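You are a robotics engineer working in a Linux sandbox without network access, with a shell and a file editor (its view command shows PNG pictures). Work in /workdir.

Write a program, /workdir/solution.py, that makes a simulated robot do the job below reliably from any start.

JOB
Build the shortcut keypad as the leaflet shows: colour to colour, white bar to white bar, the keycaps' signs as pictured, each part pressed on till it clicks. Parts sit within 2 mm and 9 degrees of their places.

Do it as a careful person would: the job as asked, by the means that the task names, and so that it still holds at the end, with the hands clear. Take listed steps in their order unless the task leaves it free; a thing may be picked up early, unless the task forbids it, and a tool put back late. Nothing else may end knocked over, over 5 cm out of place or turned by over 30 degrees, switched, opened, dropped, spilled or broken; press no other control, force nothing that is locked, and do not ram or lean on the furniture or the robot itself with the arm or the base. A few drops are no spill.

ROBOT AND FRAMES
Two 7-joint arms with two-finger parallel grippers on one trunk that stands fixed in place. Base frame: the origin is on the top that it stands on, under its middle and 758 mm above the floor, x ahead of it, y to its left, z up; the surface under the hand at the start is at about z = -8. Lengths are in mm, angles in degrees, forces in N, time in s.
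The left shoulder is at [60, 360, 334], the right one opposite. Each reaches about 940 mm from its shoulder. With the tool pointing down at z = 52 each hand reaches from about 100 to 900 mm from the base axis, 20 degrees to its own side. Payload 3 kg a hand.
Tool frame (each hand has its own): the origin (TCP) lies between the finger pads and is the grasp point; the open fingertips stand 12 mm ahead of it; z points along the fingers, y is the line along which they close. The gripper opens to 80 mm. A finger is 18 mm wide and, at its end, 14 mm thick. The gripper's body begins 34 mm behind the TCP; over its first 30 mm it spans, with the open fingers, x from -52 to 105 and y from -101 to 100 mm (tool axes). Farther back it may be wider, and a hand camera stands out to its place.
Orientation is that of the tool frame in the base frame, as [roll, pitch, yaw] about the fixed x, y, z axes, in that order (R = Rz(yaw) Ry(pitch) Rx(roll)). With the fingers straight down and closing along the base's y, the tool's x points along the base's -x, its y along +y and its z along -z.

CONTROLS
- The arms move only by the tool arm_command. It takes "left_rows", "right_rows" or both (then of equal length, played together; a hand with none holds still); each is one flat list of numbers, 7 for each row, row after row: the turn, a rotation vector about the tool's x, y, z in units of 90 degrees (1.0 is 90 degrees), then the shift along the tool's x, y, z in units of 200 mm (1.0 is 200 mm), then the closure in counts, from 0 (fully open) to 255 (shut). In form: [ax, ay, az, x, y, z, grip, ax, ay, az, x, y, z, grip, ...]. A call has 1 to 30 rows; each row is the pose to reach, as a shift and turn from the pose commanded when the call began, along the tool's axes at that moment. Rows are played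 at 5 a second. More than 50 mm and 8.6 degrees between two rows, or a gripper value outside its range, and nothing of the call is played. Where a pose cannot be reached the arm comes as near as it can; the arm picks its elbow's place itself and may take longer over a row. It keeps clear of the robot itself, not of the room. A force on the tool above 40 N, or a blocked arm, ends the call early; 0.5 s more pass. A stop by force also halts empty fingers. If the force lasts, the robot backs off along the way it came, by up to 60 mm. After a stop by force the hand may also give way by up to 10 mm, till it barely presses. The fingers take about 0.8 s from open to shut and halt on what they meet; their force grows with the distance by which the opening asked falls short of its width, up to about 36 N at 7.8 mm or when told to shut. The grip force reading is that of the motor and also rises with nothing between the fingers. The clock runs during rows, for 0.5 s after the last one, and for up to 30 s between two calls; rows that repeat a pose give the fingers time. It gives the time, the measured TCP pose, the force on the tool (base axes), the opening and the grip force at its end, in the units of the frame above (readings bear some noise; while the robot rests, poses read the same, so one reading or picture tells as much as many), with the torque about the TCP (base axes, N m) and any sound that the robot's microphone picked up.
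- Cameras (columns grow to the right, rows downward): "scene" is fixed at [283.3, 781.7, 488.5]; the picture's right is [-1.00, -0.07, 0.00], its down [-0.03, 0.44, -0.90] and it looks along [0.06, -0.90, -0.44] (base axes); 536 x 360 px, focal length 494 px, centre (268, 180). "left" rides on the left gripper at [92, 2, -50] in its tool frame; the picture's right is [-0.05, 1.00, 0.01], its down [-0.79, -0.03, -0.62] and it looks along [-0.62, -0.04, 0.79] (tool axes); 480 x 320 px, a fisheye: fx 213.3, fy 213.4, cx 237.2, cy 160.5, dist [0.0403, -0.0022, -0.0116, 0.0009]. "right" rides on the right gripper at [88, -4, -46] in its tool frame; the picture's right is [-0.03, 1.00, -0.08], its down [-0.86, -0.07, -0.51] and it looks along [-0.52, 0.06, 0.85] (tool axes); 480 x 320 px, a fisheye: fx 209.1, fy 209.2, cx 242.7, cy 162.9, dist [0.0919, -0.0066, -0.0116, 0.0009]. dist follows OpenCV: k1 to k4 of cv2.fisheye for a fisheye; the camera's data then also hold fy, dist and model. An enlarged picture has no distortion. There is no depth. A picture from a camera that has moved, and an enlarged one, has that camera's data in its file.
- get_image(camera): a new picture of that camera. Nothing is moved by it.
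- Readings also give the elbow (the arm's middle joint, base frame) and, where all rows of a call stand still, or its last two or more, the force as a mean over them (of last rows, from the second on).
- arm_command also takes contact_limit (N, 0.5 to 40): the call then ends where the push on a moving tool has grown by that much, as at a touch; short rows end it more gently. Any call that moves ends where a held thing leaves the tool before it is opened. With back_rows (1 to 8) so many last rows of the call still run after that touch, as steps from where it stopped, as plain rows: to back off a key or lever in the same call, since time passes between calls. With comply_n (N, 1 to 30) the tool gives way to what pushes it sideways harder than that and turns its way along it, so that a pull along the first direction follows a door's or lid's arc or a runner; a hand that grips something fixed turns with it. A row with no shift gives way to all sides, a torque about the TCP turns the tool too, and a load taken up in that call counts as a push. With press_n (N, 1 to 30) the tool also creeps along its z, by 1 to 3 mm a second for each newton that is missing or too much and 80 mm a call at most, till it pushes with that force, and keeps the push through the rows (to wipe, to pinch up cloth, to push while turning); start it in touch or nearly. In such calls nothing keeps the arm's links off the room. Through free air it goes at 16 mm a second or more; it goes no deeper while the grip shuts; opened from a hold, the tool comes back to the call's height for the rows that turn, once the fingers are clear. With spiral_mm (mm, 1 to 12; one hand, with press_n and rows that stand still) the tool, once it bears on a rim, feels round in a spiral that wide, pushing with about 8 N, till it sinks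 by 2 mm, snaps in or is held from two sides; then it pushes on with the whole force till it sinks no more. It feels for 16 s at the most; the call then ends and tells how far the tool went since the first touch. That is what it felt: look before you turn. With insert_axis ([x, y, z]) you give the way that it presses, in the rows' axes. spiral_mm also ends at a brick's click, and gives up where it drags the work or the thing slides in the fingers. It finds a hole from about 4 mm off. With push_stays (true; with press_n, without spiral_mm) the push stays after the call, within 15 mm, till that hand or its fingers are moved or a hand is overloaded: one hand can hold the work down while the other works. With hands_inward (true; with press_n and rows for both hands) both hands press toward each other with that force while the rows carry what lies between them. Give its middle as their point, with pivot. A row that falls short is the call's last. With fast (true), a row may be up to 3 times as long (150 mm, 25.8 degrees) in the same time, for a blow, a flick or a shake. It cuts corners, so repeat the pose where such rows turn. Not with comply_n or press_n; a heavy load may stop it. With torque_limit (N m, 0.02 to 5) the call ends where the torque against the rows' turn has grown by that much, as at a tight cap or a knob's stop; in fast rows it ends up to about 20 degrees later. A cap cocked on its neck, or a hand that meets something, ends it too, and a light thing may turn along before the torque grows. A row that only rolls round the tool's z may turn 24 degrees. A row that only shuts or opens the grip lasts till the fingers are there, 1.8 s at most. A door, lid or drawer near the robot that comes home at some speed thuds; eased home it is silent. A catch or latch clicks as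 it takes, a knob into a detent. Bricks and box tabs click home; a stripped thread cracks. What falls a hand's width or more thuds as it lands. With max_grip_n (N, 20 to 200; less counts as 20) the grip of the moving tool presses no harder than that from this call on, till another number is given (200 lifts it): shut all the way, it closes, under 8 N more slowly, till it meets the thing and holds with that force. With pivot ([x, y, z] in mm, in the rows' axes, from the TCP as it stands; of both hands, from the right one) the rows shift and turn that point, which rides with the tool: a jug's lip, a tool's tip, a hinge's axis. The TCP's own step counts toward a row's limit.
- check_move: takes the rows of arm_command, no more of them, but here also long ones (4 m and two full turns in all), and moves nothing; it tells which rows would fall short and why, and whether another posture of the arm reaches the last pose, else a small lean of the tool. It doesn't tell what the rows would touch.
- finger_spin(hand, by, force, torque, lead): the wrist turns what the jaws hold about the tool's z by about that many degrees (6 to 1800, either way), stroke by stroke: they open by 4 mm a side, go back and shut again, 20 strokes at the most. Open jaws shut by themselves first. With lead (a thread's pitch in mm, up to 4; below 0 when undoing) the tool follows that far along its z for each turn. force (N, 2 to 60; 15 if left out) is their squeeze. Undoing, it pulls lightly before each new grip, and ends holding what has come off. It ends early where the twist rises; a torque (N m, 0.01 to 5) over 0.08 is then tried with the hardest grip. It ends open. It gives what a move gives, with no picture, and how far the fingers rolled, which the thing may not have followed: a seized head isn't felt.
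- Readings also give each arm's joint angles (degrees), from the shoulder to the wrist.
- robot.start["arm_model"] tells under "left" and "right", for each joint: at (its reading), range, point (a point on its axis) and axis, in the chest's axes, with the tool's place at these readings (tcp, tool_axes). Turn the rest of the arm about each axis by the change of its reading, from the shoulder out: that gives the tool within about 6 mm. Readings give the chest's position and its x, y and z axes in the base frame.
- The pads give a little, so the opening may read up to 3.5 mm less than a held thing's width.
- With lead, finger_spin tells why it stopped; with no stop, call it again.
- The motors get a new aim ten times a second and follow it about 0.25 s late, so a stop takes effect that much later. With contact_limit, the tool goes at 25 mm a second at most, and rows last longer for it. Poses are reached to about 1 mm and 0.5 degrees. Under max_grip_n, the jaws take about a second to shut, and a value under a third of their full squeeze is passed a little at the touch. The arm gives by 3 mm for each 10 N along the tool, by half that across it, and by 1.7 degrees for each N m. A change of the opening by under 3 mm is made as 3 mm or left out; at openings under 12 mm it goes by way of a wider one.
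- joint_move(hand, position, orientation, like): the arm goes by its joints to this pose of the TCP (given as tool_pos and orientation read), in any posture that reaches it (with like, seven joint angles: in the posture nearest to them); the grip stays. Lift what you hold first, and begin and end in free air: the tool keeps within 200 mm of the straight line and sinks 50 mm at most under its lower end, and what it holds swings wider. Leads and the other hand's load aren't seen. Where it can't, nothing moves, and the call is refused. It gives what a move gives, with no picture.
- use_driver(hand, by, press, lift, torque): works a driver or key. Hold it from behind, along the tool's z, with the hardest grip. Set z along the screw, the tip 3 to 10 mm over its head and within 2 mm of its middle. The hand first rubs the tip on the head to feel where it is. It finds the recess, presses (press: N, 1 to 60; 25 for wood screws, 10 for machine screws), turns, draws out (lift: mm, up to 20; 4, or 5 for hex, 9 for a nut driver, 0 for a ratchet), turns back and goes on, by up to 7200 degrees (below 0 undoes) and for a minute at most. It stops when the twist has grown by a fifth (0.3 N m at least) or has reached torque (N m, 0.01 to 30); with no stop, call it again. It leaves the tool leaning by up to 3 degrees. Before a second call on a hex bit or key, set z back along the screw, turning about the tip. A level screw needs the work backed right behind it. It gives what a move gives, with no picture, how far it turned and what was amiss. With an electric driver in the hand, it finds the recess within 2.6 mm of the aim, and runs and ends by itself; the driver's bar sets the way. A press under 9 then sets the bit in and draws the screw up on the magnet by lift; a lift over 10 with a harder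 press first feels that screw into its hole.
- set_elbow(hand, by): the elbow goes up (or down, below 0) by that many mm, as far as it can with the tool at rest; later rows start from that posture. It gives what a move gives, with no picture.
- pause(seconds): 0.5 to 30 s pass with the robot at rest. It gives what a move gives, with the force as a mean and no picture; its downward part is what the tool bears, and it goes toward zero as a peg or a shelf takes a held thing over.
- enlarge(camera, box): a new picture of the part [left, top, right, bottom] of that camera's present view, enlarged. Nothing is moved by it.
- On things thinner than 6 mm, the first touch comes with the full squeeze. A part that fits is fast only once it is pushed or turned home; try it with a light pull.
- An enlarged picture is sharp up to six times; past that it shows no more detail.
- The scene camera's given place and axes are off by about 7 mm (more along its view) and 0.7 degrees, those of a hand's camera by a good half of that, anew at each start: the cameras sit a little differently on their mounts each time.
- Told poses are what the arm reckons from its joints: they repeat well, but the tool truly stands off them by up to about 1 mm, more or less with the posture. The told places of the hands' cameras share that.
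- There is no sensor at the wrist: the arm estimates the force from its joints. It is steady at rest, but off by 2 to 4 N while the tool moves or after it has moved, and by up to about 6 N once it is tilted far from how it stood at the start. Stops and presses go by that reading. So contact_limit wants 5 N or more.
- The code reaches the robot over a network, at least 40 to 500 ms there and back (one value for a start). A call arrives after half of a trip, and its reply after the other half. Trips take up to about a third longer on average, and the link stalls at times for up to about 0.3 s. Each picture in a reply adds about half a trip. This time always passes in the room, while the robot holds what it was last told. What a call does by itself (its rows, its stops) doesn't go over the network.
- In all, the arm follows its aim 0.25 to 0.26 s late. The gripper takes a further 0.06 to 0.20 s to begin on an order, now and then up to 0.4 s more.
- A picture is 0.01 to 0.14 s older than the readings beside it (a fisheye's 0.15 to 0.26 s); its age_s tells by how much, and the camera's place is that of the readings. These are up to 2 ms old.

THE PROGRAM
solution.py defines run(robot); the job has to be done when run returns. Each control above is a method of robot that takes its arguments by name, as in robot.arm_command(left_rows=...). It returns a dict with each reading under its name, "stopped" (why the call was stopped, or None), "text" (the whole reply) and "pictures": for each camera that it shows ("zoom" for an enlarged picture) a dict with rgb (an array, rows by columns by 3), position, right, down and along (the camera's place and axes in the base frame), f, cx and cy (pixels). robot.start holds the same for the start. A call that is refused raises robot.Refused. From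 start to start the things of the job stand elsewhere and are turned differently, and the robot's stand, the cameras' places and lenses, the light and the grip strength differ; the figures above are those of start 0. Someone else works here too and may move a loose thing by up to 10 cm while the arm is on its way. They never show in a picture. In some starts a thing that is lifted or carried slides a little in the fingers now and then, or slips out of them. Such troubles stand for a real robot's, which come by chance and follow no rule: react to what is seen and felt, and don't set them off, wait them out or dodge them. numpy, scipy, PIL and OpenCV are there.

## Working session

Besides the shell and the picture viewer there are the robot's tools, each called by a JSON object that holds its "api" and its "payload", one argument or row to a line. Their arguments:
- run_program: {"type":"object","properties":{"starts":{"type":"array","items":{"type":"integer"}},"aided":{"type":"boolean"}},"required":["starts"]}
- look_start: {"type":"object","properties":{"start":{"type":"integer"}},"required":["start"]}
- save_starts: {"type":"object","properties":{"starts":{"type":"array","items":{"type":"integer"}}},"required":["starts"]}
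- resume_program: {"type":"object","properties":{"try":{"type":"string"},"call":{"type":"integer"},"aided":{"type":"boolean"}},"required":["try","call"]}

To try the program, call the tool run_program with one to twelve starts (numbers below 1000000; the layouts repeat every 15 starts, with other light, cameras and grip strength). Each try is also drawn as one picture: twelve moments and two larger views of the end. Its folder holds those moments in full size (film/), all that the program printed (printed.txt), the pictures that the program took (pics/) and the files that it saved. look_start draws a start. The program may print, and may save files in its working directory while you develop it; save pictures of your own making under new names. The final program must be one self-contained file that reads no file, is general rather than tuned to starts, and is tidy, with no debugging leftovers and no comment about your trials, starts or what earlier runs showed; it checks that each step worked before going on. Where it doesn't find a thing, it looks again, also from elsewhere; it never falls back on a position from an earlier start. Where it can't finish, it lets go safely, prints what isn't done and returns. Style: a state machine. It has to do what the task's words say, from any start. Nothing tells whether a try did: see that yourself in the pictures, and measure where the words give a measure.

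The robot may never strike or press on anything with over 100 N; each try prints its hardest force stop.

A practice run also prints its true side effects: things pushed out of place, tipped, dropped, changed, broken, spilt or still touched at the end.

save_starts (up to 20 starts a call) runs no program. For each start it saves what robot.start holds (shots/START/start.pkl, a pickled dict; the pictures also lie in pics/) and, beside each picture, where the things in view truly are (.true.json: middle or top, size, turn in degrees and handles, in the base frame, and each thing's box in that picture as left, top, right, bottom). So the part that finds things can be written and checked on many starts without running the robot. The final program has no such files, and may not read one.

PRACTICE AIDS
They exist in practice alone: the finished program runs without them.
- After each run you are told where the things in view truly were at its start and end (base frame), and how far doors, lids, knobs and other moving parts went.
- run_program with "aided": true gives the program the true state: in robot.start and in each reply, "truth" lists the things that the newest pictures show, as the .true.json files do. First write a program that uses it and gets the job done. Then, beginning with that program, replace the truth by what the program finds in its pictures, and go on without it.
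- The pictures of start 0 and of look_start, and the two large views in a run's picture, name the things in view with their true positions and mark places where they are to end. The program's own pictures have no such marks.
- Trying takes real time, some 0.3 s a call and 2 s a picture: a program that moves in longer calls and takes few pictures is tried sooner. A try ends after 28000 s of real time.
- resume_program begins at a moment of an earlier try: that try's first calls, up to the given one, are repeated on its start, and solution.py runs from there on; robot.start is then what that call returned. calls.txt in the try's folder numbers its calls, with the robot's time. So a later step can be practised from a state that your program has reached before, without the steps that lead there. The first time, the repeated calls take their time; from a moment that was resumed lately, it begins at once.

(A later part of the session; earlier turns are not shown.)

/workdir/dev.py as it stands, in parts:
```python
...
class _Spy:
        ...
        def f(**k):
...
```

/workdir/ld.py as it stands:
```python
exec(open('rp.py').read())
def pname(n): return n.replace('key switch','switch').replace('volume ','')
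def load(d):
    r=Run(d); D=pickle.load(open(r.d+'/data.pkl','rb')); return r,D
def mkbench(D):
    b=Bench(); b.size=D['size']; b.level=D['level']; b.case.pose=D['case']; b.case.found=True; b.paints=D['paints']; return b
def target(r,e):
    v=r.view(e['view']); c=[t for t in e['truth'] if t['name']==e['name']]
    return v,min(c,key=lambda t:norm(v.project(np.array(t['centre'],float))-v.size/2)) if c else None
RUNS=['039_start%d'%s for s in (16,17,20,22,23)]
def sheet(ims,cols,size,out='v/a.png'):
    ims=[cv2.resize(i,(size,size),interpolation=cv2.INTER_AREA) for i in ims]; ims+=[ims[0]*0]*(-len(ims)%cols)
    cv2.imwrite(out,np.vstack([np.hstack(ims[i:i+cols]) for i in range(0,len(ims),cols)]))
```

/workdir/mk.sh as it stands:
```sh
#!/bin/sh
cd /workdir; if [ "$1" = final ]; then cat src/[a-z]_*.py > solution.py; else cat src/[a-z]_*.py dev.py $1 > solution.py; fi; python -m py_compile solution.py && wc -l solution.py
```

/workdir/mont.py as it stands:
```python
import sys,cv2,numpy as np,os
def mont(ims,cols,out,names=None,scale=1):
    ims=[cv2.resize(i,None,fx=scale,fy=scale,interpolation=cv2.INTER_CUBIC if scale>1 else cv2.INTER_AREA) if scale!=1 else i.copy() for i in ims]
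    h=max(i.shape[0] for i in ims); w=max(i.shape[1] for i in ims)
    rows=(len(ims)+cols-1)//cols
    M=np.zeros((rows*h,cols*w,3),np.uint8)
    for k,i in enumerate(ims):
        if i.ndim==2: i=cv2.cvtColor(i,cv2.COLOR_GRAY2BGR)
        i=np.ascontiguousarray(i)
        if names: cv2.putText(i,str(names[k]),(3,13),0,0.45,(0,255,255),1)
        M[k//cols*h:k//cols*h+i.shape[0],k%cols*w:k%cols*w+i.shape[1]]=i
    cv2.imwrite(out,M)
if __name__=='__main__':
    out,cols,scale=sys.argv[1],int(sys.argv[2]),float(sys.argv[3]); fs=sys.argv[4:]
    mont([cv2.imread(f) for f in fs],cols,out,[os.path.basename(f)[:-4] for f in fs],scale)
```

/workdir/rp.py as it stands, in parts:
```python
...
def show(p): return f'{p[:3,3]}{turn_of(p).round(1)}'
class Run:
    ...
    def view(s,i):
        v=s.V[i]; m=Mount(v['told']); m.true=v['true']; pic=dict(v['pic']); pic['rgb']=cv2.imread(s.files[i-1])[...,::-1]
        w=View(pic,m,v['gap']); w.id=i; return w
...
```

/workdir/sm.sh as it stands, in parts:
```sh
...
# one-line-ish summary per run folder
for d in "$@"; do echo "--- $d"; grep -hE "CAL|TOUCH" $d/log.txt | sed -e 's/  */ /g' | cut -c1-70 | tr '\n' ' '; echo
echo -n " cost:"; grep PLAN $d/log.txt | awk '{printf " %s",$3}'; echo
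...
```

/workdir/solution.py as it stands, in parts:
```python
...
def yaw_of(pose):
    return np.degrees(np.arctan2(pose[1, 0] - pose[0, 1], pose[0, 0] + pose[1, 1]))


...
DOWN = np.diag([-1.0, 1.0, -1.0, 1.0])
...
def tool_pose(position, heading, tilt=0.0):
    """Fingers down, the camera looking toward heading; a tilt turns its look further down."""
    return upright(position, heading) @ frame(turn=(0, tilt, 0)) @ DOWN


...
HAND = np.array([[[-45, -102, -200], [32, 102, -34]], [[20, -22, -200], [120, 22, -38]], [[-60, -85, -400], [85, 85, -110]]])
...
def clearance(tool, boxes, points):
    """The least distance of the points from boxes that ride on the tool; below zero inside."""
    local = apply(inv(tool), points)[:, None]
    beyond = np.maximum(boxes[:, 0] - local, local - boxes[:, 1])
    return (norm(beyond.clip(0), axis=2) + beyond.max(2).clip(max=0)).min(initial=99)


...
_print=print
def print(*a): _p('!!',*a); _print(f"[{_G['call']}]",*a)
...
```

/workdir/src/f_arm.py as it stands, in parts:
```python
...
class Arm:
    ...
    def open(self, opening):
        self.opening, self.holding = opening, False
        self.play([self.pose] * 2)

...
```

{"api": "run_program", "payload": {
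  "starts": [16,17,18,20,22,23],
  "aided": true
}}

```text
start 16: the program ran to its end; ended at 1753 s after 1959 calls; force stops 0; side effects: none; picture: runs/040_start16/film.png
truly, at the start (base frame, mm): keypad case middle [321.0, -156.0, 6.0], turned 20.0 degrees; red key switch middle [341.0, -360.0, 21.0], turned 16.0 degrees; red keycap middle [396.0, -362.0, 19.0], turned -97.0 degrees; green key switch middle [354.0, -411.0, 21.0], turned -8.0 degrees; green keycap middle [343.0, -321.0, 19.0], turned 154.0 degrees; yellow key switch middle [385.0, -315.0, 21.0], turned 143.0 degrees; yellow keycap middle [332.0, -452.0, 19.0], turned 9.0 degrees; blue key switch middle [415.0, -388.0, 21.0], turned 40.0 degrees; blue keycap middle [432.0, -417.0, 19.0], turned 1.0 degrees; orange key switch middle [382.0, -431.0, 21.0], turned 39.0 degrees; orange keycap middle [289.0, -376.0, 19.0], turned -13.0 degrees; purple key switch middle [285.0, -345.0, 21.0], turned 8.0 degrees; purple keycap middle [319.0, -399.0, 19.0], turned -16.0 degrees; volume knob middle [316.0, -510.0, 21.0], turned 77.0 degrees; volume knob middle [394.0, -488.0, 21.0], turned 37.0 degrees; display middle [432.0, -472.0, 21.0], turned 107.0 degrees
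truly, at the end (base frame, mm): 
[131] Setback in carry: dropped yellow switch
[210] Setback in align: the yellow switch does not stay in line
[580] Setback in change_arm: no view from above is in reach
[692] Setback in carry: dropped orange switch
[941] Setback in change_arm: no view from above is in reach
[1106] Setback in carry: dropped green keycap
[1174] Setback in carry: dropped red keycap
[1196] Setback in grip: the way down to the red keycap is blocked
[1289] Setback in carry: dropped orange keycap
[1318] Setback in choose: there is no safe way to take the orange keycap
[1328] Setback in choose: there is no safe way to take the orange keycap
[1348] Setback in choose: there is no safe way to take the orange keycap
[1412] Setback in choose: there is no safe way to take the orange keycap
[1452] Setback in choose: there is no safe way to take the orange keycap
[1495] GAVE UP orange keycap
[1513] Setback in carry: dropped blue keycap
[1545] Setback in grip: the way down to the blue keycap is blocked
[1559] Setback in grip: the way down to the blue keycap is blocked
[1712] Setback in change_arm: no view from above is in reach
[1724] Setback in grip: the way down to the blue keycap is blocked
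[1752] Setback in grip: the way down to the blue keycap is blocked
[1763] Setback in grip: the way down to the blue keycap is blocked
[1774] Setback in grip: the way down to the blue keycap is blocked
[1775] GAVE UP blue keycap
[1850] Setback in approach: the knob is not where it was
[1879] Setback in carry: dropped knob
[1959] The keypad is built.
['calibrate', 'survey', 'DROP yellow switch', 'survey', 'set_down:yellow switch', 'set_down:yellow switch', 'set_down:yellow switch', 'calibrate', 'DROP orange switch', 'survey', 'set_down:blue switch', 'DROP green keycap', 'survey', 'DROP red keycap', 'survey', 'DROP orange keycap', 'survey', 'survey', 'survey', 'survey', 'survey', 'survey', 'survey', 'DROP blue keycap', 'survey', 'survey', 'DROP knob', 'survey', 'set_down:knob'] pics 345 real 2760

start 17: the program ran to its end; ended at 2615 s after 1691 calls; force stops 9, the hardest at 46 N; side effects: kp cap0 was dropped, not set down; picture: runs/040_start17/film.png
truly, at the start (base frame, mm): keypad case middle [318.0, 139.0, 8.0], turned 113.0 degrees; red key switch middle [266.0, -127.0, 23.0], turned 80.0 degrees; red keycap middle [347.0, -78.0, 21.0], turned -24.0 degrees; green key switch middle [348.0, -38.0, 23.0], turned 23.0 degrees; green keycap middle [240.0, -27.0, 21.0], turned 101.0 degrees; yellow key switch middle [285.0, 1.0, 23.0], turned 1.0 degrees; yellow keycap middle [288.0, -159.0, 21.0], turned -83.0 degrees; blue key switch middle [241.0, 17.0, 23.0], turned 83.0 degrees; blue keycap middle [250.0, -71.0, 21.0], turned 130.0 degrees; orange key switch middle [348.0, 5.0, 23.0], turned -41.0 degrees; orange keycap middle [230.0, -125.0, 21.0], turned -90.0 degrees; purple key switch middle [285.0, -50.0, 23.0], turned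 -157.0 degrees; purple keycap middle [297.0, -94.0, 21.0], turned 147.0 degrees; volume knob middle [325.0, -134.0, 23.0], turned -13.0 degrees; volume knob middle [231.0, -161.0, 23.0], turned -87.0 degrees; display middle [332.0, -177.0, 22.0], turned 86.0 degrees
truly, at the end (base frame, mm): keypad case middle [318.0, 140.0, 8.0], turned 113.0 degrees; red key switch middle [334.0, 91.0, 14.0], turned 113.0 degrees; red keycap middle [372.0, 37.0, 0.0], turned 33.0 degrees; green keycap middle [323.0, 119.0, 24.0], turned 113.0 degrees; yellow key switch middle [311.0, 147.0, 15.0], turned 112.0 degrees; yellow keycap middle [288.0, -159.0, 21.0], turned -82.0 degrees; blue keycap middle [371.0, 106.0, 24.0], turned 113.0 degrees; orange keycap middle [359.0, 134.0, 24.0], turned -68.0 degrees; purple keycap middle [348.0, 162.0, 24.0], turned -158.0 degrees; volume knob middle [324.0, 174.0, 19.0], turned 60.0 degrees; volume knob middle [323.0, 196.0, 22.0], turned -124.0 degrees; display middle [286.0, 162.0, 19.0], turned -104.0 degrees; keypad leaflet middle [588.0, 61.0, 118.0], turned -90.0 degrees; keypad parts board middle [286.0, -89.0, 7.0], turned -94.0 degrees; laptop lid middle [354.0, 450.0, 8.0], turned to -0.0 degrees (shut 0.0, open 110.0); laptop middle [354.0, 450.0, -1.0], turned -90.0 degrees
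truly, parts that move: laptop lid turns from 0 (shut) to 110 (open) degrees: -0 at the start, -0 to -0 on the way, -0 at the end
does not go in
[522] Setback in insert: the yellow switch does not go in
[576] Setback in insert: the yellow switch does not go in
[631] Setback in insert: the yellow switch does not go in
[647] GAVE UP yellow switch
[691] Setback in carry: dropped green switch
[826] Setback in carry: dropped orange switch
[950] Setback in carry: dropped blue switch
[1056] Setback in carry: dropped red keycap
[1074] Setback in approach: the red keycap is not where it was
[1094] Setback in grip: the way down to the red keycap is blocked
[1105] Setback in grip: the way down to the red keycap is blocked
[1126] Setback in grip: the fingers missed the red keycap
[1139] Setback in grip: the fingers missed the red keycap
[1152] Setback in grip: the fingers missed the red keycap
[1165] Setback in grip: the fingers missed the red keycap
[1178] Setback in grip: the fingers missed the red keycap
[1179] GAVE UP red keycap
[1257] Setback in carry: dropped blue keycap
[1279] Setback in grip: the way down to the blue keycap is blocked
[1290] Setback in grip: the way down to the blue keycap is blocked
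[1320] Setback in grip: the way down to the blue keycap is blocked
[1392] Setback in carry: the case is not where it was
[1403] Setback in carry: the case is not where it was
[1452] Setback in check: the knob is not seen on its seat
[1467] Setback in check: the knob is not seen on its seat
[1518] Setback in check: the knob is not seen on its seat
[1533] Setback in check: the knob is not seen on its seat
[1559] Setback in check: the knob is not seen on its seat
[1583] Setback in check: the knob is not seen on its seat
[1618] Setback in check: the knob is not seen on its seat
[1618] GAVE UP knob
[1640] Setback in carry: dropped knob
[1691] The keypad is built.
['calibrate', 'survey', 'DROP display', 'survey', 'survey', 'survey', 'survey', 'survey', 'set_down:yellow switch', 'set_down:yellow switch', 'set_down:yellow switch', 'set_down:yellow switch', 'set_down:yellow switch', 'set_down:yellow switch', 'set_down:yellow switch', 'set_down:yellow switch', 'set_down:yellow switch', 'survey', 'calibrate', 'DROP green switch', 'survey', 'DROP orange switch', 'survey', 'set_down:orange switch', 'set_down:orange switch', 'push:orange switch', 'DROP blue switch', 'survey', 'push:blue switch', 'DROP red keycap', 'survey', 'survey', 'DROP blue keycap', 'survey', 'set_down:blue keycap', 'find_case', 'find_case', 'push:knob', 'push:knob', 'push:knob', 'DROP knob', 'survey', 'push:knob'] pics 411 real 3272

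start 18: the program ran to its end; ended at 3132 s after 1819 calls; force stops 0; side effects: none; picture: runs/040_start18/film.png
truly, at the start (base frame, mm): keypad case middle [260.0, -185.0, 9.0], turned 100.0 degrees; red key switch middle [308.0, -315.0, 24.0], turned 5.0 degrees; red keycap middle [418.0, -397.0, 22.0], turned -143.0 degrees; green key switch middle [371.0, -310.0, 24.0], turned 130.0 degrees; green keycap middle [451.0, -412.0, 22.0], turned -77.0 degrees; yellow key switch middle [335.0, -412.0, 24.0], turned -157.0 degrees; yellow keycap middle [430.0, -291.0, 22.0], turned 135.0 degrees; blue key switch middle [325.0, -371.0, 24.0], turned -46.0 degrees; blue keycap middle [386.0, -432.0, 22.0], turned 132.0 degrees; orange key switch middle [332.0, -442.0, 24.0], turned 86.0 degrees; orange keycap middle [370.0, -344.0, 22.0], turned 88.0 degrees; purple key switch middle [434.0, -343.0, 24.0], turned -159.0 degrees; purple keycap middle [379.0, -376.0, 22.0], turned 100.0 degrees; volume knob middle [339.0, -476.0, 24.0], turned -39.0 degrees; volume knob middle [405.0, -480.0, 24.0], turned -166.0 degrees; display middle [447.0, -469.0, 23.0], turned 100.0 degrees
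truly, at the end (base frame, mm): keypad case middle [260.0, -182.0, 9.0], turned 101.0 degrees; red key switch middle [265.0, -235.0, 15.0], turned 101.0 degrees; red keycap middle [318.0, -259.0, 2.0], turned -1.0 degrees; green key switch middle [260.0, -204.0, 15.0], turned 101.0 degrees; green keycap middle [334.0, -262.0, 1.0], turned -93.0 degrees; yellow key switch middle [300.0, -197.0, 15.0], turned 101.0 degrees; yellow keycap middle [430.0, -291.0, 22.0], turned 135.0 degrees; blue key switch middle [306.0, -227.0, 15.0], turned 101.0 degrees; blue keycap middle [306.0, -227.0, 25.0], turned -79.0 degrees; orange key switch middle [333.0, -298.0, 24.0], turned 68.0 degrees; orange keycap middle [300.0, -197.0, 25.0], turned 15.0 degrees; purple key switch middle [294.0, -166.0, 15.0], turned 101.0 degrees; purple keycap middle [294.0, -166.0, 25.0], turned -170.0 degrees; volume knob middle [221.0, -137.0, 23.0], turned 31.0 degrees; volume knob middle [277.0, -127.0, 23.0], turned -95.0 degrees; display middle [292.0, -273.0, 0.0], turned 8.0 degrees
[195] Setback in carry: dropped display
[211] Setback in approach: the display is not where it was
[228] Setback in approach: the display is not where it was
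[254] GAVE UP display
[291] Setback in carry: dropped yellow switch
[310] Setback in approach: the yellow switch is not where it was
[620] Setback in approach: the yellow switch is not where it was
[717] GAVE UP yellow switch
[855] Setback in carry: dropped orange switch
[874] Setback in approach: the orange switch is not where it was
[894] Setback in approach: the orange switch is not where it was
[980] Setback in carry: dropped blue switch
[1108] Setback in carry: dropped green keycap
[1140] Setback in grip: the way down to the green keycap is blocked
[1158] Setback in grip: the way down to the green keycap is blocked
[1262] Setback in grip: the way down to the green keycap is blocked
[1273] Setback in grip: the way down to the green keycap is blocked
[1283] Setback in grip: the way down to the green keycap is blocked
[1293] Setback in grip: the way down to the green keycap is blocked
[1336] Setback in grip: the way down to the green keycap is blocked
[1349] Setback in grip: the way down to the green keycap is blocked
[1350] GAVE UP green keycap
[1374] Setback in carry: dropped red keycap
[1419] Setback in approach: the red keycap is not where it was
[1475] Setback in approach: the red keycap is not where it was
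[1490] Setback in choose: there is no safe way to take the red keycap
[1537] Setback in approach: the red keycap is not where it was
[1537] GAVE UP red keycap
[1588] Setback in carry: dropped orange keycap
[1655] Setback in carry: dropped blue keycap
[1819] The keypad is built.
['calibrate', 'survey', 'set_down:display', 'calibrate', 'DROP display', 'survey', 'survey', 'survey', 'DROP yellow switch', 'survey', 'survey', 'survey', 'survey', 'survey', 'survey', 'survey', 'survey', 'survey', 'survey', 'survey', 'survey', 'survey', 'survey', 'DROP orange switch', 'survey', 'survey', 'survey', 'push:orange switch', 'DROP blue switch', 'survey', 'set_down:blue switch', 'set_down:blue switch', 'DROP green keycap', 'survey', 'DROP red keycap', 'survey', 'survey', 'survey', 'survey', 'set_down:purple keycap', 'DROP orange keycap', 'survey', 'DROP blue keycap', 'survey', 'set_down:blue keycap'] pics 545 real 4579

start 20: the program ran to its end; ended at 3130 s after 1705 calls; force stops 0; side effects: none; picture: runs/040_start20/film.png
truly, at the start (base frame, mm): keypad case middle [258.0, 177.0, 14.0], turned -107.0 degrees; red key switch middle [238.0, -47.0, 29.0], turned 45.0 degrees; red keycap middle [341.0, -19.0, 27.0], turned 15.0 degrees; green key switch middle [244.0, -79.0, 29.0], turned 34.0 degrees; green keycap middle [310.0, -42.0, 27.0], turned -118.0 degrees; yellow key switch middle [311.0, 5.0, 29.0], turned 115.0 degrees; yellow keycap middle [350.0, -102.0, 27.0], turned -172.0 degrees; blue key switch middle [271.0, 63.0, 29.0], turned 57.0 degrees; blue keycap middle [297.0, -94.0, 27.0], turned -96.0 degrees; orange key switch middle [321.0, 42.0, 29.0], turned -139.0 degrees; orange keycap middle [347.0, -69.0, 27.0], turned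 94.0 degrees; purple key switch middle [247.0, 0.0, 29.0], turned 152.0 degrees; purple keycap middle [370.0, 26.0, 27.0], turned 126.0 degrees; volume knob middle [227.0, -144.0, 29.0], turned 171.0 degrees; volume knob middle [286.0, -136.0, 29.0], turned -16.0 degrees; display middle [318.0, -156.0, 29.0], turned 76.0 degrees
truly, at the end (base frame, mm): keypad case middle [258.0, 177.0, 14.0], turned -107.0 degrees; red key switch middle [277.0, 226.0, 20.0], turned -107.0 degrees; red keycap middle [277.0, 226.0, 30.0], turned -17.0 degrees; green key switch middle [268.0, 196.0, 20.0], turned -107.0 degrees; green keycap middle [268.0, 196.0, 30.0], turned -107.0 degrees; yellow key switch middle [259.0, 166.0, 20.0], turned -107.0 degrees; yellow keycap middle [259.0, 166.0, 30.0], turned -106.0 degrees; blue key switch middle [291.0, 79.0, 5.0], turned 68.0 degrees; blue keycap middle [298.0, -94.0, 27.0], turned -96.0 degrees; orange key switch middle [232.0, 90.0, 5.0], turned 164.0 degrees; orange keycap middle [350.0, -69.0, 27.0], turned 88.0 degrees; purple key switch middle [219.0, 178.0, 20.0], turned -107.0 degrees; purple keycap middle [78.0, 238.0, 3.0], turned 145.0 degrees; volume knob middle [271.0, 118.0, 28.0], turned -86.0 degrees; volume knob middle [217.0, 135.0, 28.0], turned -177.0 degrees; display middle [307.0, 185.0, 19.0], turned -107.0 degrees
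 in carry: dropped display
[180] Setback in carry: dropped yellow switch
[300] Setback in carry: dropped red switch
[321] Setback in grip: the way down to the red switch is blocked
[332] Setback in grip: the way down to the red switch is blocked
[499] Setback in carry: dropped orange switch
[517] Setback in grip: the way down to the orange switch is blocked
[527] Setback in grip: the way down to the orange switch is blocked
[539] Setback in grip: the way down to the orange switch is blocked
[549] Setback in grip: the way down to the orange switch is blocked
[601] Setback in grip: the way down to the orange switch is blocked
[612] Setback in grip: the way down to the orange switch is blocked
[613] Setback in choose: there is no safe way to take the orange switch
[645] GAVE UP orange switch
[671] Setback in carry: dropped blue switch
[679] Setback in choose: there is no safe way to take the blue switch
[732] Setback in choose: there is no safe way to take the blue switch
[1149] GAVE UP blue switch
[1228] Setback in carry: dropped red keycap
[1253] Setback in grip: the fingers missed the red keycap
[1282] Setback in approach: stopped in row 22 (right hand): the arm was blocked; the commanded pose is now the measured one
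[1359] Setback in carry: dropped purple keycap
[1384] Setback in approach: no way leads there
[1404] Setback in approach: no way leads there
[1424] Setback in approach: no way leads there
[1444] Setback in approach: no way leads there
[1464] Setback in approach: no way leads there
[1484] Setback in approach: no way leads there
[1504] Setback in approach: no way leads there
[1524] Setback in approach: no way leads there
[1544] Setback in approach: no way leads there
[1545] Setback in choose: there is no safe way to take the purple keycap
[1545] GAVE UP purple keycap
[1618] Setback in carry: dropped knob
[1705] The keypad is built.
['calibrate', 'survey', 'DROP display', 'survey', 'set_down:display', 'DROP yellow switch', 'survey', 'set_down:green switch', 'DROP red switch', 'survey', 'set_down:red switch', 'set_down:red switch', 'push:red switch', 'DROP orange switch', 'survey', 'calibrate', 'survey', 'DROP blue switch', 'survey', 'survey', 'survey', 'survey', 'survey', 'survey', 'survey', 'survey', 'survey', 'survey', 'survey', 'survey', 'survey', 'survey', 'survey', 'DROP red keycap', 'survey', 'set_down:red keycap', 'set_down:red keycap', 'DROP purple keycap', 'survey', 'DROP knob', 'survey', 'set_down:knob', 'push:knob'] pics 571 real 4644

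start 22: the program ran to its end; ended at 2310 s after 1545 calls; force stops 0; side effects: none; picture: runs/040_start22/film.png
truly, at the start (base frame, mm): keypad case middle [237.0, 97.0, 14.0], turned -164.0 degrees; red key switch middle [325.0, -141.0, 29.0], turned 19.0 degrees; red keycap middle [306.0, -51.0, 27.0], turned -160.0 degrees; green key switch middle [187.0, -86.0, 29.0], turned 179.0 degrees; green keycap middle [267.0, -27.0, 27.0], turned 56.0 degrees; yellow key switch middle [271.0, -149.0, 29.0], turned 28.0 degrees; yellow keycap middle [238.0, -58.0, 27.0], turned 161.0 degrees; blue key switch middle [219.0, -169.0, 29.0], turned 103.0 degrees; blue keycap middle [198.0, -127.0, 27.0], turned 10.0 degrees; orange key switch middle [295.0, -106.0, 29.0], turned 35.0 degrees; orange keycap middle [175.0, -25.0, 27.0], turned 11.0 degrees; purple key switch middle [230.0, -23.0, 29.0], turned 45.0 degrees; purple keycap middle [255.0, -118.0, 27.0], turned -92.0 degrees; volume knob middle [215.0, -208.0, 29.0], turned -33.0 degrees; volume knob middle [262.0, -191.0, 29.0], turned -165.0 degrees; display middle [307.0, -188.0, 28.0], turned 104.0 degrees
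truly, at the end (base frame, mm): keypad case middle [229.0, 102.0, 14.0], turned -164.0 degrees; red key switch middle [280.0, 112.0, 20.0], turned -165.0 degrees; red keycap middle [280.0, 112.0, 30.0], turned -75.0 degrees; yellow keycap middle [214.0, 86.0, 27.0], turned -135.0 degrees; blue key switch middle [269.0, 151.0, 20.0], turned -164.0 degrees; blue keycap middle [269.0, 151.0, 30.0], turned 16.0 degrees; orange key switch middle [239.0, 142.0, 20.0], turned -164.0 degrees; orange keycap middle [226.0, 29.0, 6.0], turned 87.0 degrees; purple key switch middle [210.0, 134.0, 20.0], turned -164.0 degrees; volume knob middle [173.0, 114.0, 28.0], turned 26.0 degrees; volume knob middle [188.0, 60.0, 28.0], turned -149.0 degrees; display middle [255.0, 18.0, 8.0], turned -9.0 degrees; keypad parts board middle [249.0, -113.0, 13.0], turned -78.0 degrees; wide desk drawer middle [67.0, 246.0, -116.0], slid to 0.0 (shut 0.0, open 340.0); laptop lid middle [254.0, 438.0, 14.0], turned to -0.0 degrees (shut 0.0, open 110.0); laptop middle [254.0, 438.0, 4.0], turned -80.0 degrees
truly, parts that move: wide desk drawer slides from 0 (shut) to 340 (open) mm: 0 at the start, 0 to 0 on the way, 0 at the end; laptop lid turns from 0 (shut) to 110 (open) degrees: -0 at the start, -0 to -0 on the way, -0 at the end
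[91] Setback in carry: dropped display
[110] Setback in choose: there is no safe way to take the display
[155] Setback in approach: the display is not where it was
[165] Setback in choose: there is no safe way to take the display
[196] Setback in approach: the display is not where it was
[196] GAVE UP display
[286] Setback in carry: the red switch has slid too far
[354] Setback in carry: the arm fell short of its pose
[453] Setback in carry: dropped blue switch
[509] Setback in align: stopped in row 3 (left hand): the held thing left the tool; the commanded pose is now the measured one
[1025] GAVE UP yellow keycap
[1158] Setback in carry: dropped orange keycap
[1183] Setback in grip: the way down to the orange keycap is blocked
[1195] Setback in grip: the way down to the orange keycap is blocked
[1243] Setback in grip: the way down to the orange keycap is blocked
[1254] Setback in grip: the way down to the orange keycap is blocked
[1265] Setback in grip: the way down to the orange keycap is blocked
[1276] Setback in grip: the way down to the orange keycap is blocked
[1298] Setback in grip: the way down to the orange keycap is blocked
[1311] Setback in grip: the way down to the orange keycap is blocked
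[1311] GAVE UP orange keycap
[1315] Setback in approach: the knob is not where it was
[1410] Setback in carry: dropped knob
[1422] Setback in approach: the knob is not where it was
[1545] Setback in finish: no view from above is in reach
[1545] The keypad is built.
['calibrate', 'survey', 'DROP display', 'survey', 'survey', 'survey', 'survey', 'set_down:red switch', 'survey', 'DROP blue switch', 'survey', 'survey', 'survey', 'survey', 'survey', 'survey', 'survey', 'survey', 'survey', 'survey', 'survey', 'survey', 'survey', 'survey', 'survey', 'survey', 'survey', 'survey', 'survey', 'survey', 'survey', 'DROP orange keycap', 'survey', 'calibrate', 'survey', 'DROP knob', 'survey', 'survey', 'set_down:knob'] pics 575 real 3531

start 23: the program ran to its end; ended at 1557 s after 895 calls; force stops 0; side effects: none; picture: runs/040_start23/film.png
truly, at the start (base frame, mm): keypad case middle [333.0, 96.0, 8.0], turned 19.0 degrees; red key switch middle [216.0, -218.0, 23.0], turned -14.0 degrees; red keycap middle [315.0, -116.0, 21.0], turned -61.0 degrees; green key switch middle [247.0, -200.0, 23.0], turned 131.0 degrees; green keycap middle [220.0, -168.0, 21.0], turned 148.0 degrees; yellow key switch middle [278.0, -130.0, 23.0], turned -50.0 degrees; yellow keycap middle [255.0, -245.0, 21.0], turned 22.0 degrees; blue key switch middle [245.0, -49.0, 23.0], turned 166.0 degrees; blue keycap middle [318.0, -155.0, 21.0], turned -47.0 degrees; orange key switch middle [265.0, -97.0, 23.0], turned -34.0 degrees; orange keycap middle [237.0, -80.0, 21.0], turned 86.0 degrees; purple key switch middle [311.0, -76.0, 23.0], turned 21.0 degrees; purple keycap middle [224.0, -133.0, 21.0], turned -41.0 degrees; volume knob middle [356.0, -82.0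, 23.0], turned -59.0 degrees; volume knob middle [329.0, -196.0, 23.0], turned -121.0 degrees; display middle [305.0, -244.0, 23.0], turned 76.0 degrees
truly, at the end (base frame, mm): keypad case middle [332.0, 97.0, 8.0], turned 19.0 degrees; red key switch middle [283.0, 84.0, 14.0], turned 19.0 degrees; red keycap middle [283.0, 84.0, 24.0], turned 109.0 degrees; green key switch middle [311.0, 94.0, 14.0], turned 19.0 degrees; green keycap middle [311.0, 94.0, 24.0], turned 18.0 degrees; yellow key switch middle [340.0, 104.0, 14.0], turned 19.0 degrees; yellow keycap middle [340.0, 104.0, 24.0], turned -161.0 degrees; blue key switch middle [435.0, 50.0, 0.0], turned -157.0 degrees; blue keycap middle [318.0, -159.0, 21.0], turned -47.0 degrees; orange key switch middle [324.0, 57.0, 14.0], turned 19.0 degrees; orange keycap middle [324.0, 57.0, 24.0], turned 108.0 degrees; purple key switch middle [410.0, -59.0, 0.0], turned -113.0 degrees; purple keycap middle [224.0, -132.0, 21.0], turned -41.0 degrees; volume knob middle [388.0, 88.0, 22.0], turned -41.0 degrees; volume knob middle [370.0, 140.0, 22.0], turned -133.0 degrees; display middle [203.0, 34.0, 0.0], turned -7.0 degrees
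[90] Setback in carry: dropped display
[148] Setback in approach: the display is not where it was
[166] GAVE UP display
[275] Setback in carry: dropped purple switch
[289] Setback in choose: there is no safe way to take the purple switch
[298] Setback in choose: there is no safe way to take the purple switch
[308] Setback in choose: there is no safe way to take the purple switch
[334] Setback in choose: there is no safe way to take the purple switch
[367] Setback in choose: there is no safe way to take the purple switch
[415] GAVE UP purple switch
[480] Setback in carry: dropped blue switch
[491] Setback in choose: there is no safe way to take the blue switch
[503] Setback in choose: there is no safe way to take the blue switch
[515] Setback in choose: there is no safe way to take the blue switch
[540] Setback in choose: there is no safe way to take the blue switch
[568] Setback in choose: there is no safe way to take the blue switch
[597] GAVE UP blue switch
[683] Setback in carry: dropped red keycap
[838] Setback in carry: stopped in row 8 (left hand): the arm was blocked; the commanded pose is now the measured one
[856] Setback in grip: the way down to the knob is blocked
[895] The keypad is built.
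['calibrate', 'survey', 'DROP display', 'survey', 'survey', 'DROP purple switch', 'survey', 'survey', 'survey', 'survey', 'survey', 'survey', 'push:orange switch', 'DROP blue switch', 'survey', 'survey', 'survey', 'survey', 'survey', 'survey', 'DROP red keycap', 'survey', 'set_down:red keycap', 'set_down:knob'] pics 283 real 2522
```

```bash
cd /workdir && cat > lg.sh <<'E'
#!/bin/bash
# lg.sh run from to [width] : log lines between call numbers (runs of check lines cut to two)
awk -v a=$2 -v b=$3 '{ if (match($0,/^ +#[0-9]+/)) {s=substr($0,RSTART,RLENGTH); sub(/ +#/,"",s); n=s+0} else if ($1=="==") n=$4+0; if ($1=="check:") k++; else {if (k>2 && n>=a && n<=b) print " ... " k " checks"; k=0}; if (n>=a && n<=b && k<=2) print }' runs/$1*/log.txt | sed -e 's/  */ /g' -e 's/check: .*(row /check (row /' -e 's/ (1 is at the shoulder)//' -e 's/ F \[[^]]*, \([^],]*\)\]/ Fz \1/' | cut -c1-${4:-170}
E
./lg.sh 040_start16 500 590 | grep -v -e TRUTH -e settle | tail -22; echo; ./lg.sh 040_start22 335 356 | tail -9; echo; ./lg.sh 040_start20 1274 1283 240| tail -7; echo;  ./lg.sh 040_start23 830 839 240| tail -6
```

```text
== recover call 580 t=408 real=686 left purple switch
 #581 2r [209.7, 359.4, 699.8] Fz 0.4 gap 80.0 
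== calibrate call 581 t=428 real=687 left purple switch
 #584 30r [342.8, -203.8, 449.8] Fz 1.0 gap 80.0 
 #585 11r [344.4, -204.8, 162.6] Fz 0.4 gap 80.0 
 #586 joint_move [ 61 26 2 109 -1 45 -166] [158.9, 171.8, 581.9] 
 find v78 case q=0.90 [ 300.02 -160.39 22.65][ 0.1 0.4 19.9] d [ -6.31 16.91 -11.72][ 0.2 0.4 -0.2] 
 #590 10r [301.0, -155.5, 94.8] Fz 0.3 gap 80.0 
 find v79 case q=0.95 [ 299.62 -159.61 21.83][-0.1 0.3 19.8] d [-10.43 4.25 -15.18][-0.1 0.4 -0.1] 

 #350 15r [218.6, 115.4, 80.6] Fz 2.3 gap 14.0 
 #352 2r [218.6, 115.3, 80.6] Fz 2.3 gap 26.0 
 #353 3r [218.6, 115.3, 80.6] Fz 2.3 gap 26.0 
 #354 8r [218.6, 115.3, 80.6] Fz 2.2 gap 26.0 
!! Setback in carry: the arm fell short of its pose
== recover call 354 t=563 real=821 left purple switch
 #355 2r [218.6, 115.3, 80.6] Fz 2.3 gap 26.0 
== survey call 355 t=564 real=822 left purple switch
 check (row 1: the arm would meet the robot's body; short by 33.0 mm and 0.0 degrees; another posture of the arm reaches the last pose)

 #1279 4r [314.5, -102.4, 115.8] Fz -0.3 gap 32.0 
 #1282 26r [316.4, -28.3, 86.2] Fz -2.1 gap 27.2 ['the right forearm leant on something, up to 37 N', 'stopped in row 22 (right hand): the arm was blocked; the commanded pose is now the measured one'] [ 164 -47 -107 137 -69 74 -5]
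!! Setback in approach: stopped in row 22 (right hand): the arm was blocked; the commanded pose is now the measured one
== recover call 1282 t=2720 real=4167 right red keycap
 #1283 2r [316.6, -28.4, 86.2] Fz -1.1 gap 27.2 
== approach call 1283 t=2721 real=4169 right red keycap
 PLAN cost 8.9 right yaw None rest [279.55 -11.5 26.81][30.2 30.2 86.1] grasp 0/88 twist 172 radius 397 hand 79 fingers [26.6 61.44]

 #835 3r [355.8, -82.3, 57.3] Fz -0.2 gap 18.7 
 #838 11r [370.9, -4.4, 69.4] Fz 1.4 gap 18.7 ['the left wrist leant on something, up to 12 N', 'stopped in row 8 (left hand): the arm was blocked; the commanded pose is now the measured one'] 
!! Setback in carry: stopped in row 8 (left hand): the arm was blocked; the commanded pose is now the measured one
== recover call 838 t=1484 real=2444 left knob
 #839 2r [370.8, -4.6, 69.4] Fz 1.3 gap 18.7 
== set_down call 839 t=1485 real=2445 left knob
```

```bash
cd /workdir && ./lg.sh 040_start16 380 579 | grep -v -e TRUTH -e settle | tail -16; grep -n "check:" runs/040_start16/log.txt | sed -e 's/.*(row [0-9]*://' -e 's/short by.*//' | sort | uniq -c; echo; ./lg.sh 040_start20 1240 1283 | grep -e PLAN -e joint_move -e '\]$' | tail -8; echo;  ./lg.sh 040_start23 815 839 | grep -e PLAN -e joint_move -e '\]$' | tail -6
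```

```text
      3  joint 4 at its end (1 is at the shoulder); 
    650  the arm is stretched; 
      8  the arm would meet the robot's body; 

 #1269 9r {'contact_limit': 8} [315.8, -59.7, 42.0] Fz 3.5 gap 11.2 [ 52 18 8 152 -112 47 -12]
 #1271 8r [315.6, -59.5, 63.0] Fz 1.3 gap 22.0 [ 13 14 30 155 -28 15 -110]
 PLAN cost 7.8 right yaw None rest [316.07 -59.63 27.39][ 31.8 20.9 115.2] grasp -30/81 twist 169 radius 402 hand 71 fingers [32.07 64.4 ]
 #1274 14r [314.6, -102.2, 115.8] Fz -0.4 gap 32.0 [ -13 -1 60 156 -10 34 -207]
 #1275 joint_move [ 134 -11 -90 155 -31 39 -192] [162.1, -346.9, 643.8] 
 TRUTH tilt 98 err [-0.4 -1. -3.6]
 PLAN cost 8.8 right yaw None rest [282.85 -71.97 28.64][ -0.1 86.7 157.6] grasp 0/-70 twist -7 radius 393 hand 78 fingers [26.6 54.05]
 PLAN cost 8.9 right yaw None rest [279.55 -11.5 26.81][30.2 30.2 86.1] grasp 0/88 twist 172 radius 397 hand 79 fingers [26.6 61.44]

 PLAN cost 0.1 left yaw 330 rest None grasp 0/0 twist 101 radius 532 hand 24 fingers [28.84 99. ]
 #827 10r [381.3, -82.0, 99.2] Fz 1.0 gap 28.5 [ 62 22 -8 128 6 30 50]
 TRUTH tilt 0 err [-0. -0.2 0.2]
 #830 5r [355.8, -82.3, 49.2] Fz 1.8 gap 28.5 [ 63 27 -6 130 7 23 51]
 TRUTH tilt 0 err [-0.1 -0.4 0.2]
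 CENTRE 0.6 [355.91 -82.35 34.51] calls 0 first [-0.11 0.05] left [-0.11 0.05]
```

View /workdir/runs/040_start23/film.png

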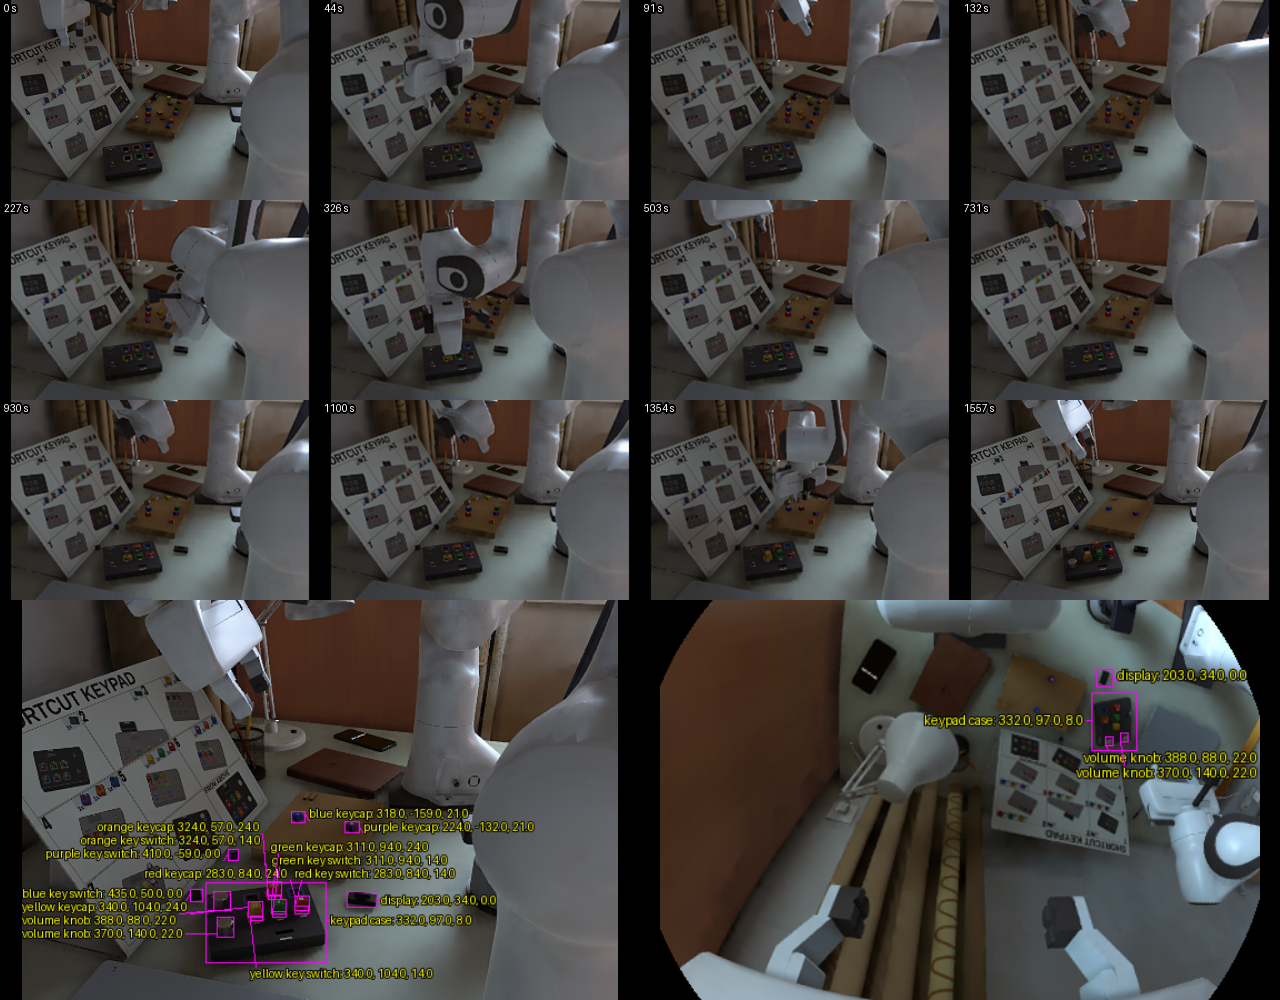

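```bash
cd /workdir && sed -n '836,840p' runs/040_start23/calls.txt | cut -c1-200; grep -n "map_room\|== change_arm" runs/040_start23/log.txt; ./lg.sh 040_start23 831 850 | head -20; cat > t29.py <<'E'
exec(open('rp.py').read())
R=np.load('runs/040_start23/room.npy'); im=np.full((600,1200,3),255,np.uint8)
for p in R:
    cv2.circle(im,(int(300-p[1]*.8),int(700-p[0]*.9)),2,tuple(int(c) for c in cv2.applyColorMap(np.uint8([[min(p[2]*.8,255)]]),2)[0,0]),-1)
    if abs(p[1])<120: cv2.circle(im,(int(450+p[0]),int(550-p[2])),2,(0,0,0),-1)
cv2.circle(im,(int(300+4*.8),int(700-371*.9)),5,(255,0,255),-1); cv2.circle(im,(450+371,550-69),5,(255,0,255),-1)
cv2.imwrite('v/a.png',im)
E
python t29.py
```

```text
836 1481.9 s check_move
837 1482.0 s check_move
838 1484.0 s arm_command
839 1485.1 s arm_command
840 1485.2 s check_move
10:== map_room call 9 t=14 real=23 left 
651:== map_room call 309 t=538 real=823 left purple switch
692:== map_room call 335 t=601 real=927 left purple switch
750:== map_room call 368 t=689 real=1084 left purple switch
1123:== map_room call 516 t=1003 real=1663 left blue switch
1164:== map_room call 541 t=1067 real=1810 left blue switch
1205:== map_room call 569 t=1130 real=1965 left blue switch
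== grip call 831 t=1476 real=2436 left knob
 CENTRE 0.6 [355.91 -82.35 34.51] calls 0 first [-0.11 0.05] left [-0.11 0.05]
 #833 10r {'contact_limit': 8} [355.8, -82.3, 34.7] Fz 2.6 gap 28.5 
 #834 2r [355.8, -82.3, 34.6] Fz 2.8 gap 18.7 
 #835 3r [355.8, -82.3, 57.3] Fz -0.2 gap 18.7 
 #838 11r [370.9, -4.4, 69.4] Fz 1.4 gap 18.7 ['the left wrist leant on something, up to 12 N', 'stopped in row 8 (left hand): the arm was blocked; the commanded pose is 
!! Setback in carry: stopped in row 8 (left hand): the arm was blocked; the commanded pose is now the measured one
== recover call 838 t=1484 real=2444 left knob
 #839 2r [370.8, -4.6, 69.4] Fz 1.3 gap 18.7 
== set_down call 839 t=1485 real=2445 left knob
 #841 9r [308.5, -125.2, 50.8] Fz 0.7 gap 18.7 [ 67 28 -4 127 4 25 60]
 #842 9r {'contact_limit': 8} [308.8, -126.5, 38.5] Fz 2.4 gap 18.7 ['stopped in row 9 (left hand): the force on the tool changed by as much as was asked; the commanded p
 #843 2r [308.7, -126.5, 38.5] Fz 1.2 gap 28.9 
 #844 3r [308.8, -126.3, 56.5] Fz -1.2 gap 28.9 
== approach call 844 t=1493 real=2456 left knob
 PLAN cost 1.5 left yaw 120 rest None grasp 30/0 twist -42 radius 547 hand 27 fingers [28.8 99. ]
 #847 22r [265.4, -152.0, 99.6] Fz -1.1 gap 28.9 [ 40 25 28 126 -22 32 -67]
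 #848 joint_move [ 66 22 2 127 -2 30 -80] [138.0, 180.2, 594.8] 
 find_loose v274 knob q=0.89 [ 308.84 -127.06 15.7 ][ 0. 0. -0.2] d [-0.15 -0.35 -3.9 ][0.4 0.2 0. ] hue 0.00 tilt 0 under 3.5
 TRUTH tilt 0 err [-0.2 -0.1 0.2]
```

View /workdir/v/a.png

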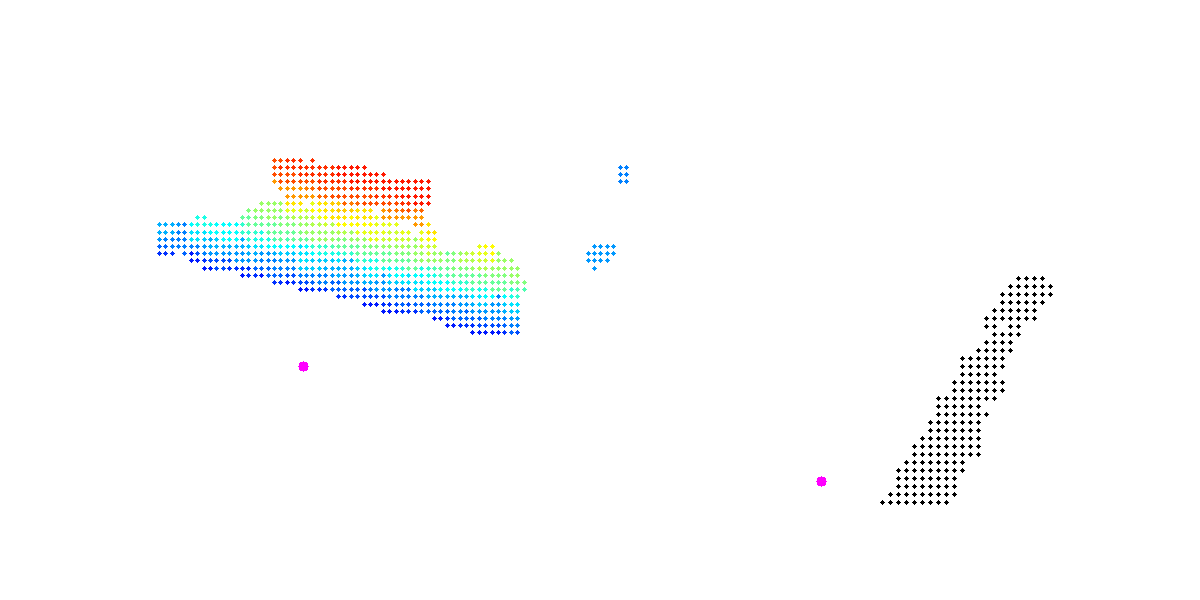

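```bash
cd /workdir && ./lg.sh 040_start23 826 831 | grep find; cat > t29.py <<'E'
exec(open('rp.py').read())
R=np.load('runs/040_start23/room.npy'); r=Run('040_start23'); t=r.view(273).tool; print(show(t),yaw_of(t@DOWN))
for dy in (-30,-15,0,15,30):
    u=tool_pose((370.9,-4.4,69.4),yaw_of(t@DOWN)+dy); print(dy,[round(clearance(u,h[None],R)) for h in HAND])
E
python t29.py; cat > x8.py <<'E'
def run(robot):
    _print({k:v for k,v in robot.start.items() if k.startswith('left')})
    robot.get_image(camera='scene'); robot.get_image(camera='right'); robot.get_image(camera='left')
    robot.enlarge(camera='scene',box=[60,0,360,260])
    robot.enlarge(camera='right',box=[240,60,440,260])
E
cp solution.py solution_040.py; ./mk.sh x8.py
```

```text
 find_loose v272 knob q=0.81 [355.97 -82.21 15.7 ][0. 0. 0.] d [-0.01 -0.47 -3.83][ 0. 0. -0.] hue 0.00 tilt 0 under 3.5
 find_loose v273 knob q=0.84 [355.91 -82.35 15.7 ][0. 0. 0.] d [-0.06 -0.14 -0. ][0. 0. 0.] hue 0.00 tilt 0 under 3.5
[356.37 -82.29  49.05][   0.1 -180.    -0.1] 0.04290075372216663
-30 [31, 99, 56]
-15 [50, 99, 74]
0 [40, 99, 65]
15 [22, 99, 53]
30 [12, 98, 47]
1953 solution.py
```

{"api": "resume_program", "payload": {
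  "try": "040_start23",
  "call": 838,
  "aided": true
}}

```text
start 23: the program ran to its end; ended at 1485 s after 5 calls; force stops 0; side effects: kp knob0 is still touched; picture: runs/041_start23/film.png
truly, at the start (base frame, mm): keypad case middle [333.0, 96.0, 8.0], turned 19.0 degrees; red key switch middle [216.0, -218.0, 23.0], turned -14.0 degrees; red keycap middle [315.0, -116.0, 21.0], turned -61.0 degrees; green key switch middle [247.0, -200.0, 23.0], turned 131.0 degrees; green keycap middle [220.0, -168.0, 21.0], turned 148.0 degrees; yellow key switch middle [278.0, -130.0, 23.0], turned -50.0 degrees; yellow keycap middle [255.0, -245.0, 21.0], turned 22.0 degrees; blue key switch middle [245.0, -49.0, 23.0], turned 166.0 degrees; blue keycap middle [318.0, -155.0, 21.0], turned -47.0 degrees; orange key switch middle [265.0, -97.0, 23.0], turned -34.0 degrees; orange keycap middle [237.0, -80.0, 21.0], turned 86.0 degrees; purple key switch middle [311.0, -76.0, 23.0], turned 21.0 degrees; purple keycap middle [224.0, -133.0, 21.0], turned -41.0 degrees; volume knob middle [356.0, -82.0, 23.0], turned -59.0 degrees; volume knob middle [329.0, -196.0, 23.0], turned -121.0 degrees; display middle [305.0, -244.0, 23.0], turned 76.0 degrees
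truly, at the end (base frame, mm): keypad case middle [332.0, 97.0, 8.0], turned 19.0 degrees; red key switch middle [283.0, 84.0, 14.0], turned 19.0 degrees; red keycap middle [283.0, 84.0, 24.0], turned 109.0 degrees; green key switch middle [311.0, 94.0, 14.0], turned 19.0 degrees; green keycap middle [311.0, 94.0, 24.0], turned 18.0 degrees; yellow key switch middle [340.0, 104.0, 14.0], turned 19.0 degrees; yellow keycap middle [340.0, 104.0, 24.0], turned -161.0 degrees; blue key switch middle [435.0, 50.0, 0.0], turned -157.0 degrees; blue keycap middle [318.0, -155.0, 21.0], turned -47.0 degrees; orange key switch middle [324.0, 57.0, 14.0], turned 19.0 degrees; orange keycap middle [324.0, 57.0, 24.0], turned 108.0 degrees; purple key switch middle [410.0, -59.0, 0.0], turned -113.0 degrees; purple keycap middle [224.0, -132.0, 21.0], turned -41.0 degrees; volume knob middle [363.0, -5.0, 61.0], turned -67.0 degrees; volume knob middle [370.0, 140.0, 22.0], turned -133.0 degrees; display middle [203.0, 34.0, 0.0], turned -7.0 degrees
{'left_tool_pos': [371.0, -4.5, 69.4], 'left_orientation': [-179.2, -43.0, 179.6], 'left_wrist_force': [0.4, 0.6, 1.4], 'left_wrist_torque': [-0.02, -0.18, -0.06], 'left_finger_gap': 18.7, 'left_gripper_force': 19.3, 'left_joint angles': [35.8, 32.3, 4.6, 115.7, 26.1, 69.0, 22.6], 'left_elbow': [250.2, 215.0, 556.9], "left joints allow a turn about the tool's z of": [290.0, -100.0]}
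```

```bash
cd /workdir && f(){ ./lg.sh $1 $2 $3 | grep -m1 "find_loose v" | sed -e 's/.* v\([0-9]*\) .*/\1/'; }; fs=""; for a in "040_start16 1533 1545" "040_start18 1128 1140" "040_start20 508 517" "040_start22 1172 1183" "040_start17 1114 1126" "040_start18 205 211" "040_start18 303 310" "040_start18 1412 1419" "040_start23 140 148" "040_start22 148 155" "040_start18 867 874" "040_start22 1416 1422"; do set -- $a; n=$(./lg.sh $1 $2 $3 | awk '/^== approach/{s=1} s&&/find_loose/{sub("v","",$2);print $2;exit}'); [ -z "$n" ] && n=$(./lg.sh $1 $2 $3 | awk '/find_loose/{sub("v","",$2);n=$2}END{print n}'); g=$(ls runs/$1/o$(printf %03d $n)_* 2>/dev/null| head -1); echo $1 $n $g; fs="$fs $g"; done; python - $fs <<'E'
exec(open('ld.py').read())
sheet([cv2.putText(cv2.resize(cv2.imread(f),(400,400)),f[9:30],(3,14),0,.5,(0,255,255),1) for f in sys.argv[1:]],4,400)
E
```

```text
040_start16 295 runs/040_start16/o295_approach_blue_keycap.jpg
040_start18 429 runs/040_start18/o429_approach_green_keycap.jpg
040_start20 121 runs/040_start20/o121_approach_orange_switch.jpg
040_start22 509 runs/040_start22/o509_approach_orange_keycap.jpg
040_start17 282 runs/040_start17/o282_approach_red_keycap.jpg
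040_start18 42 runs/040_start18/o042_approach_display.jpg
040_start18 67 runs/040_start18/o067_approach_yellow_switch.jpg
040_start18 455 runs/040_start18/o455_approach_red_keycap.jpg
040_start23 44 runs/040_start23/o044_approach_display.jpg
040_start22 45 runs/040_start22/o045_approach_display.jpg
040_start18 375 runs/040_start18/o375_approach_orange_switch.jpg
040_start22 559 runs/040_start22/o559_approach_knob.jpg
```

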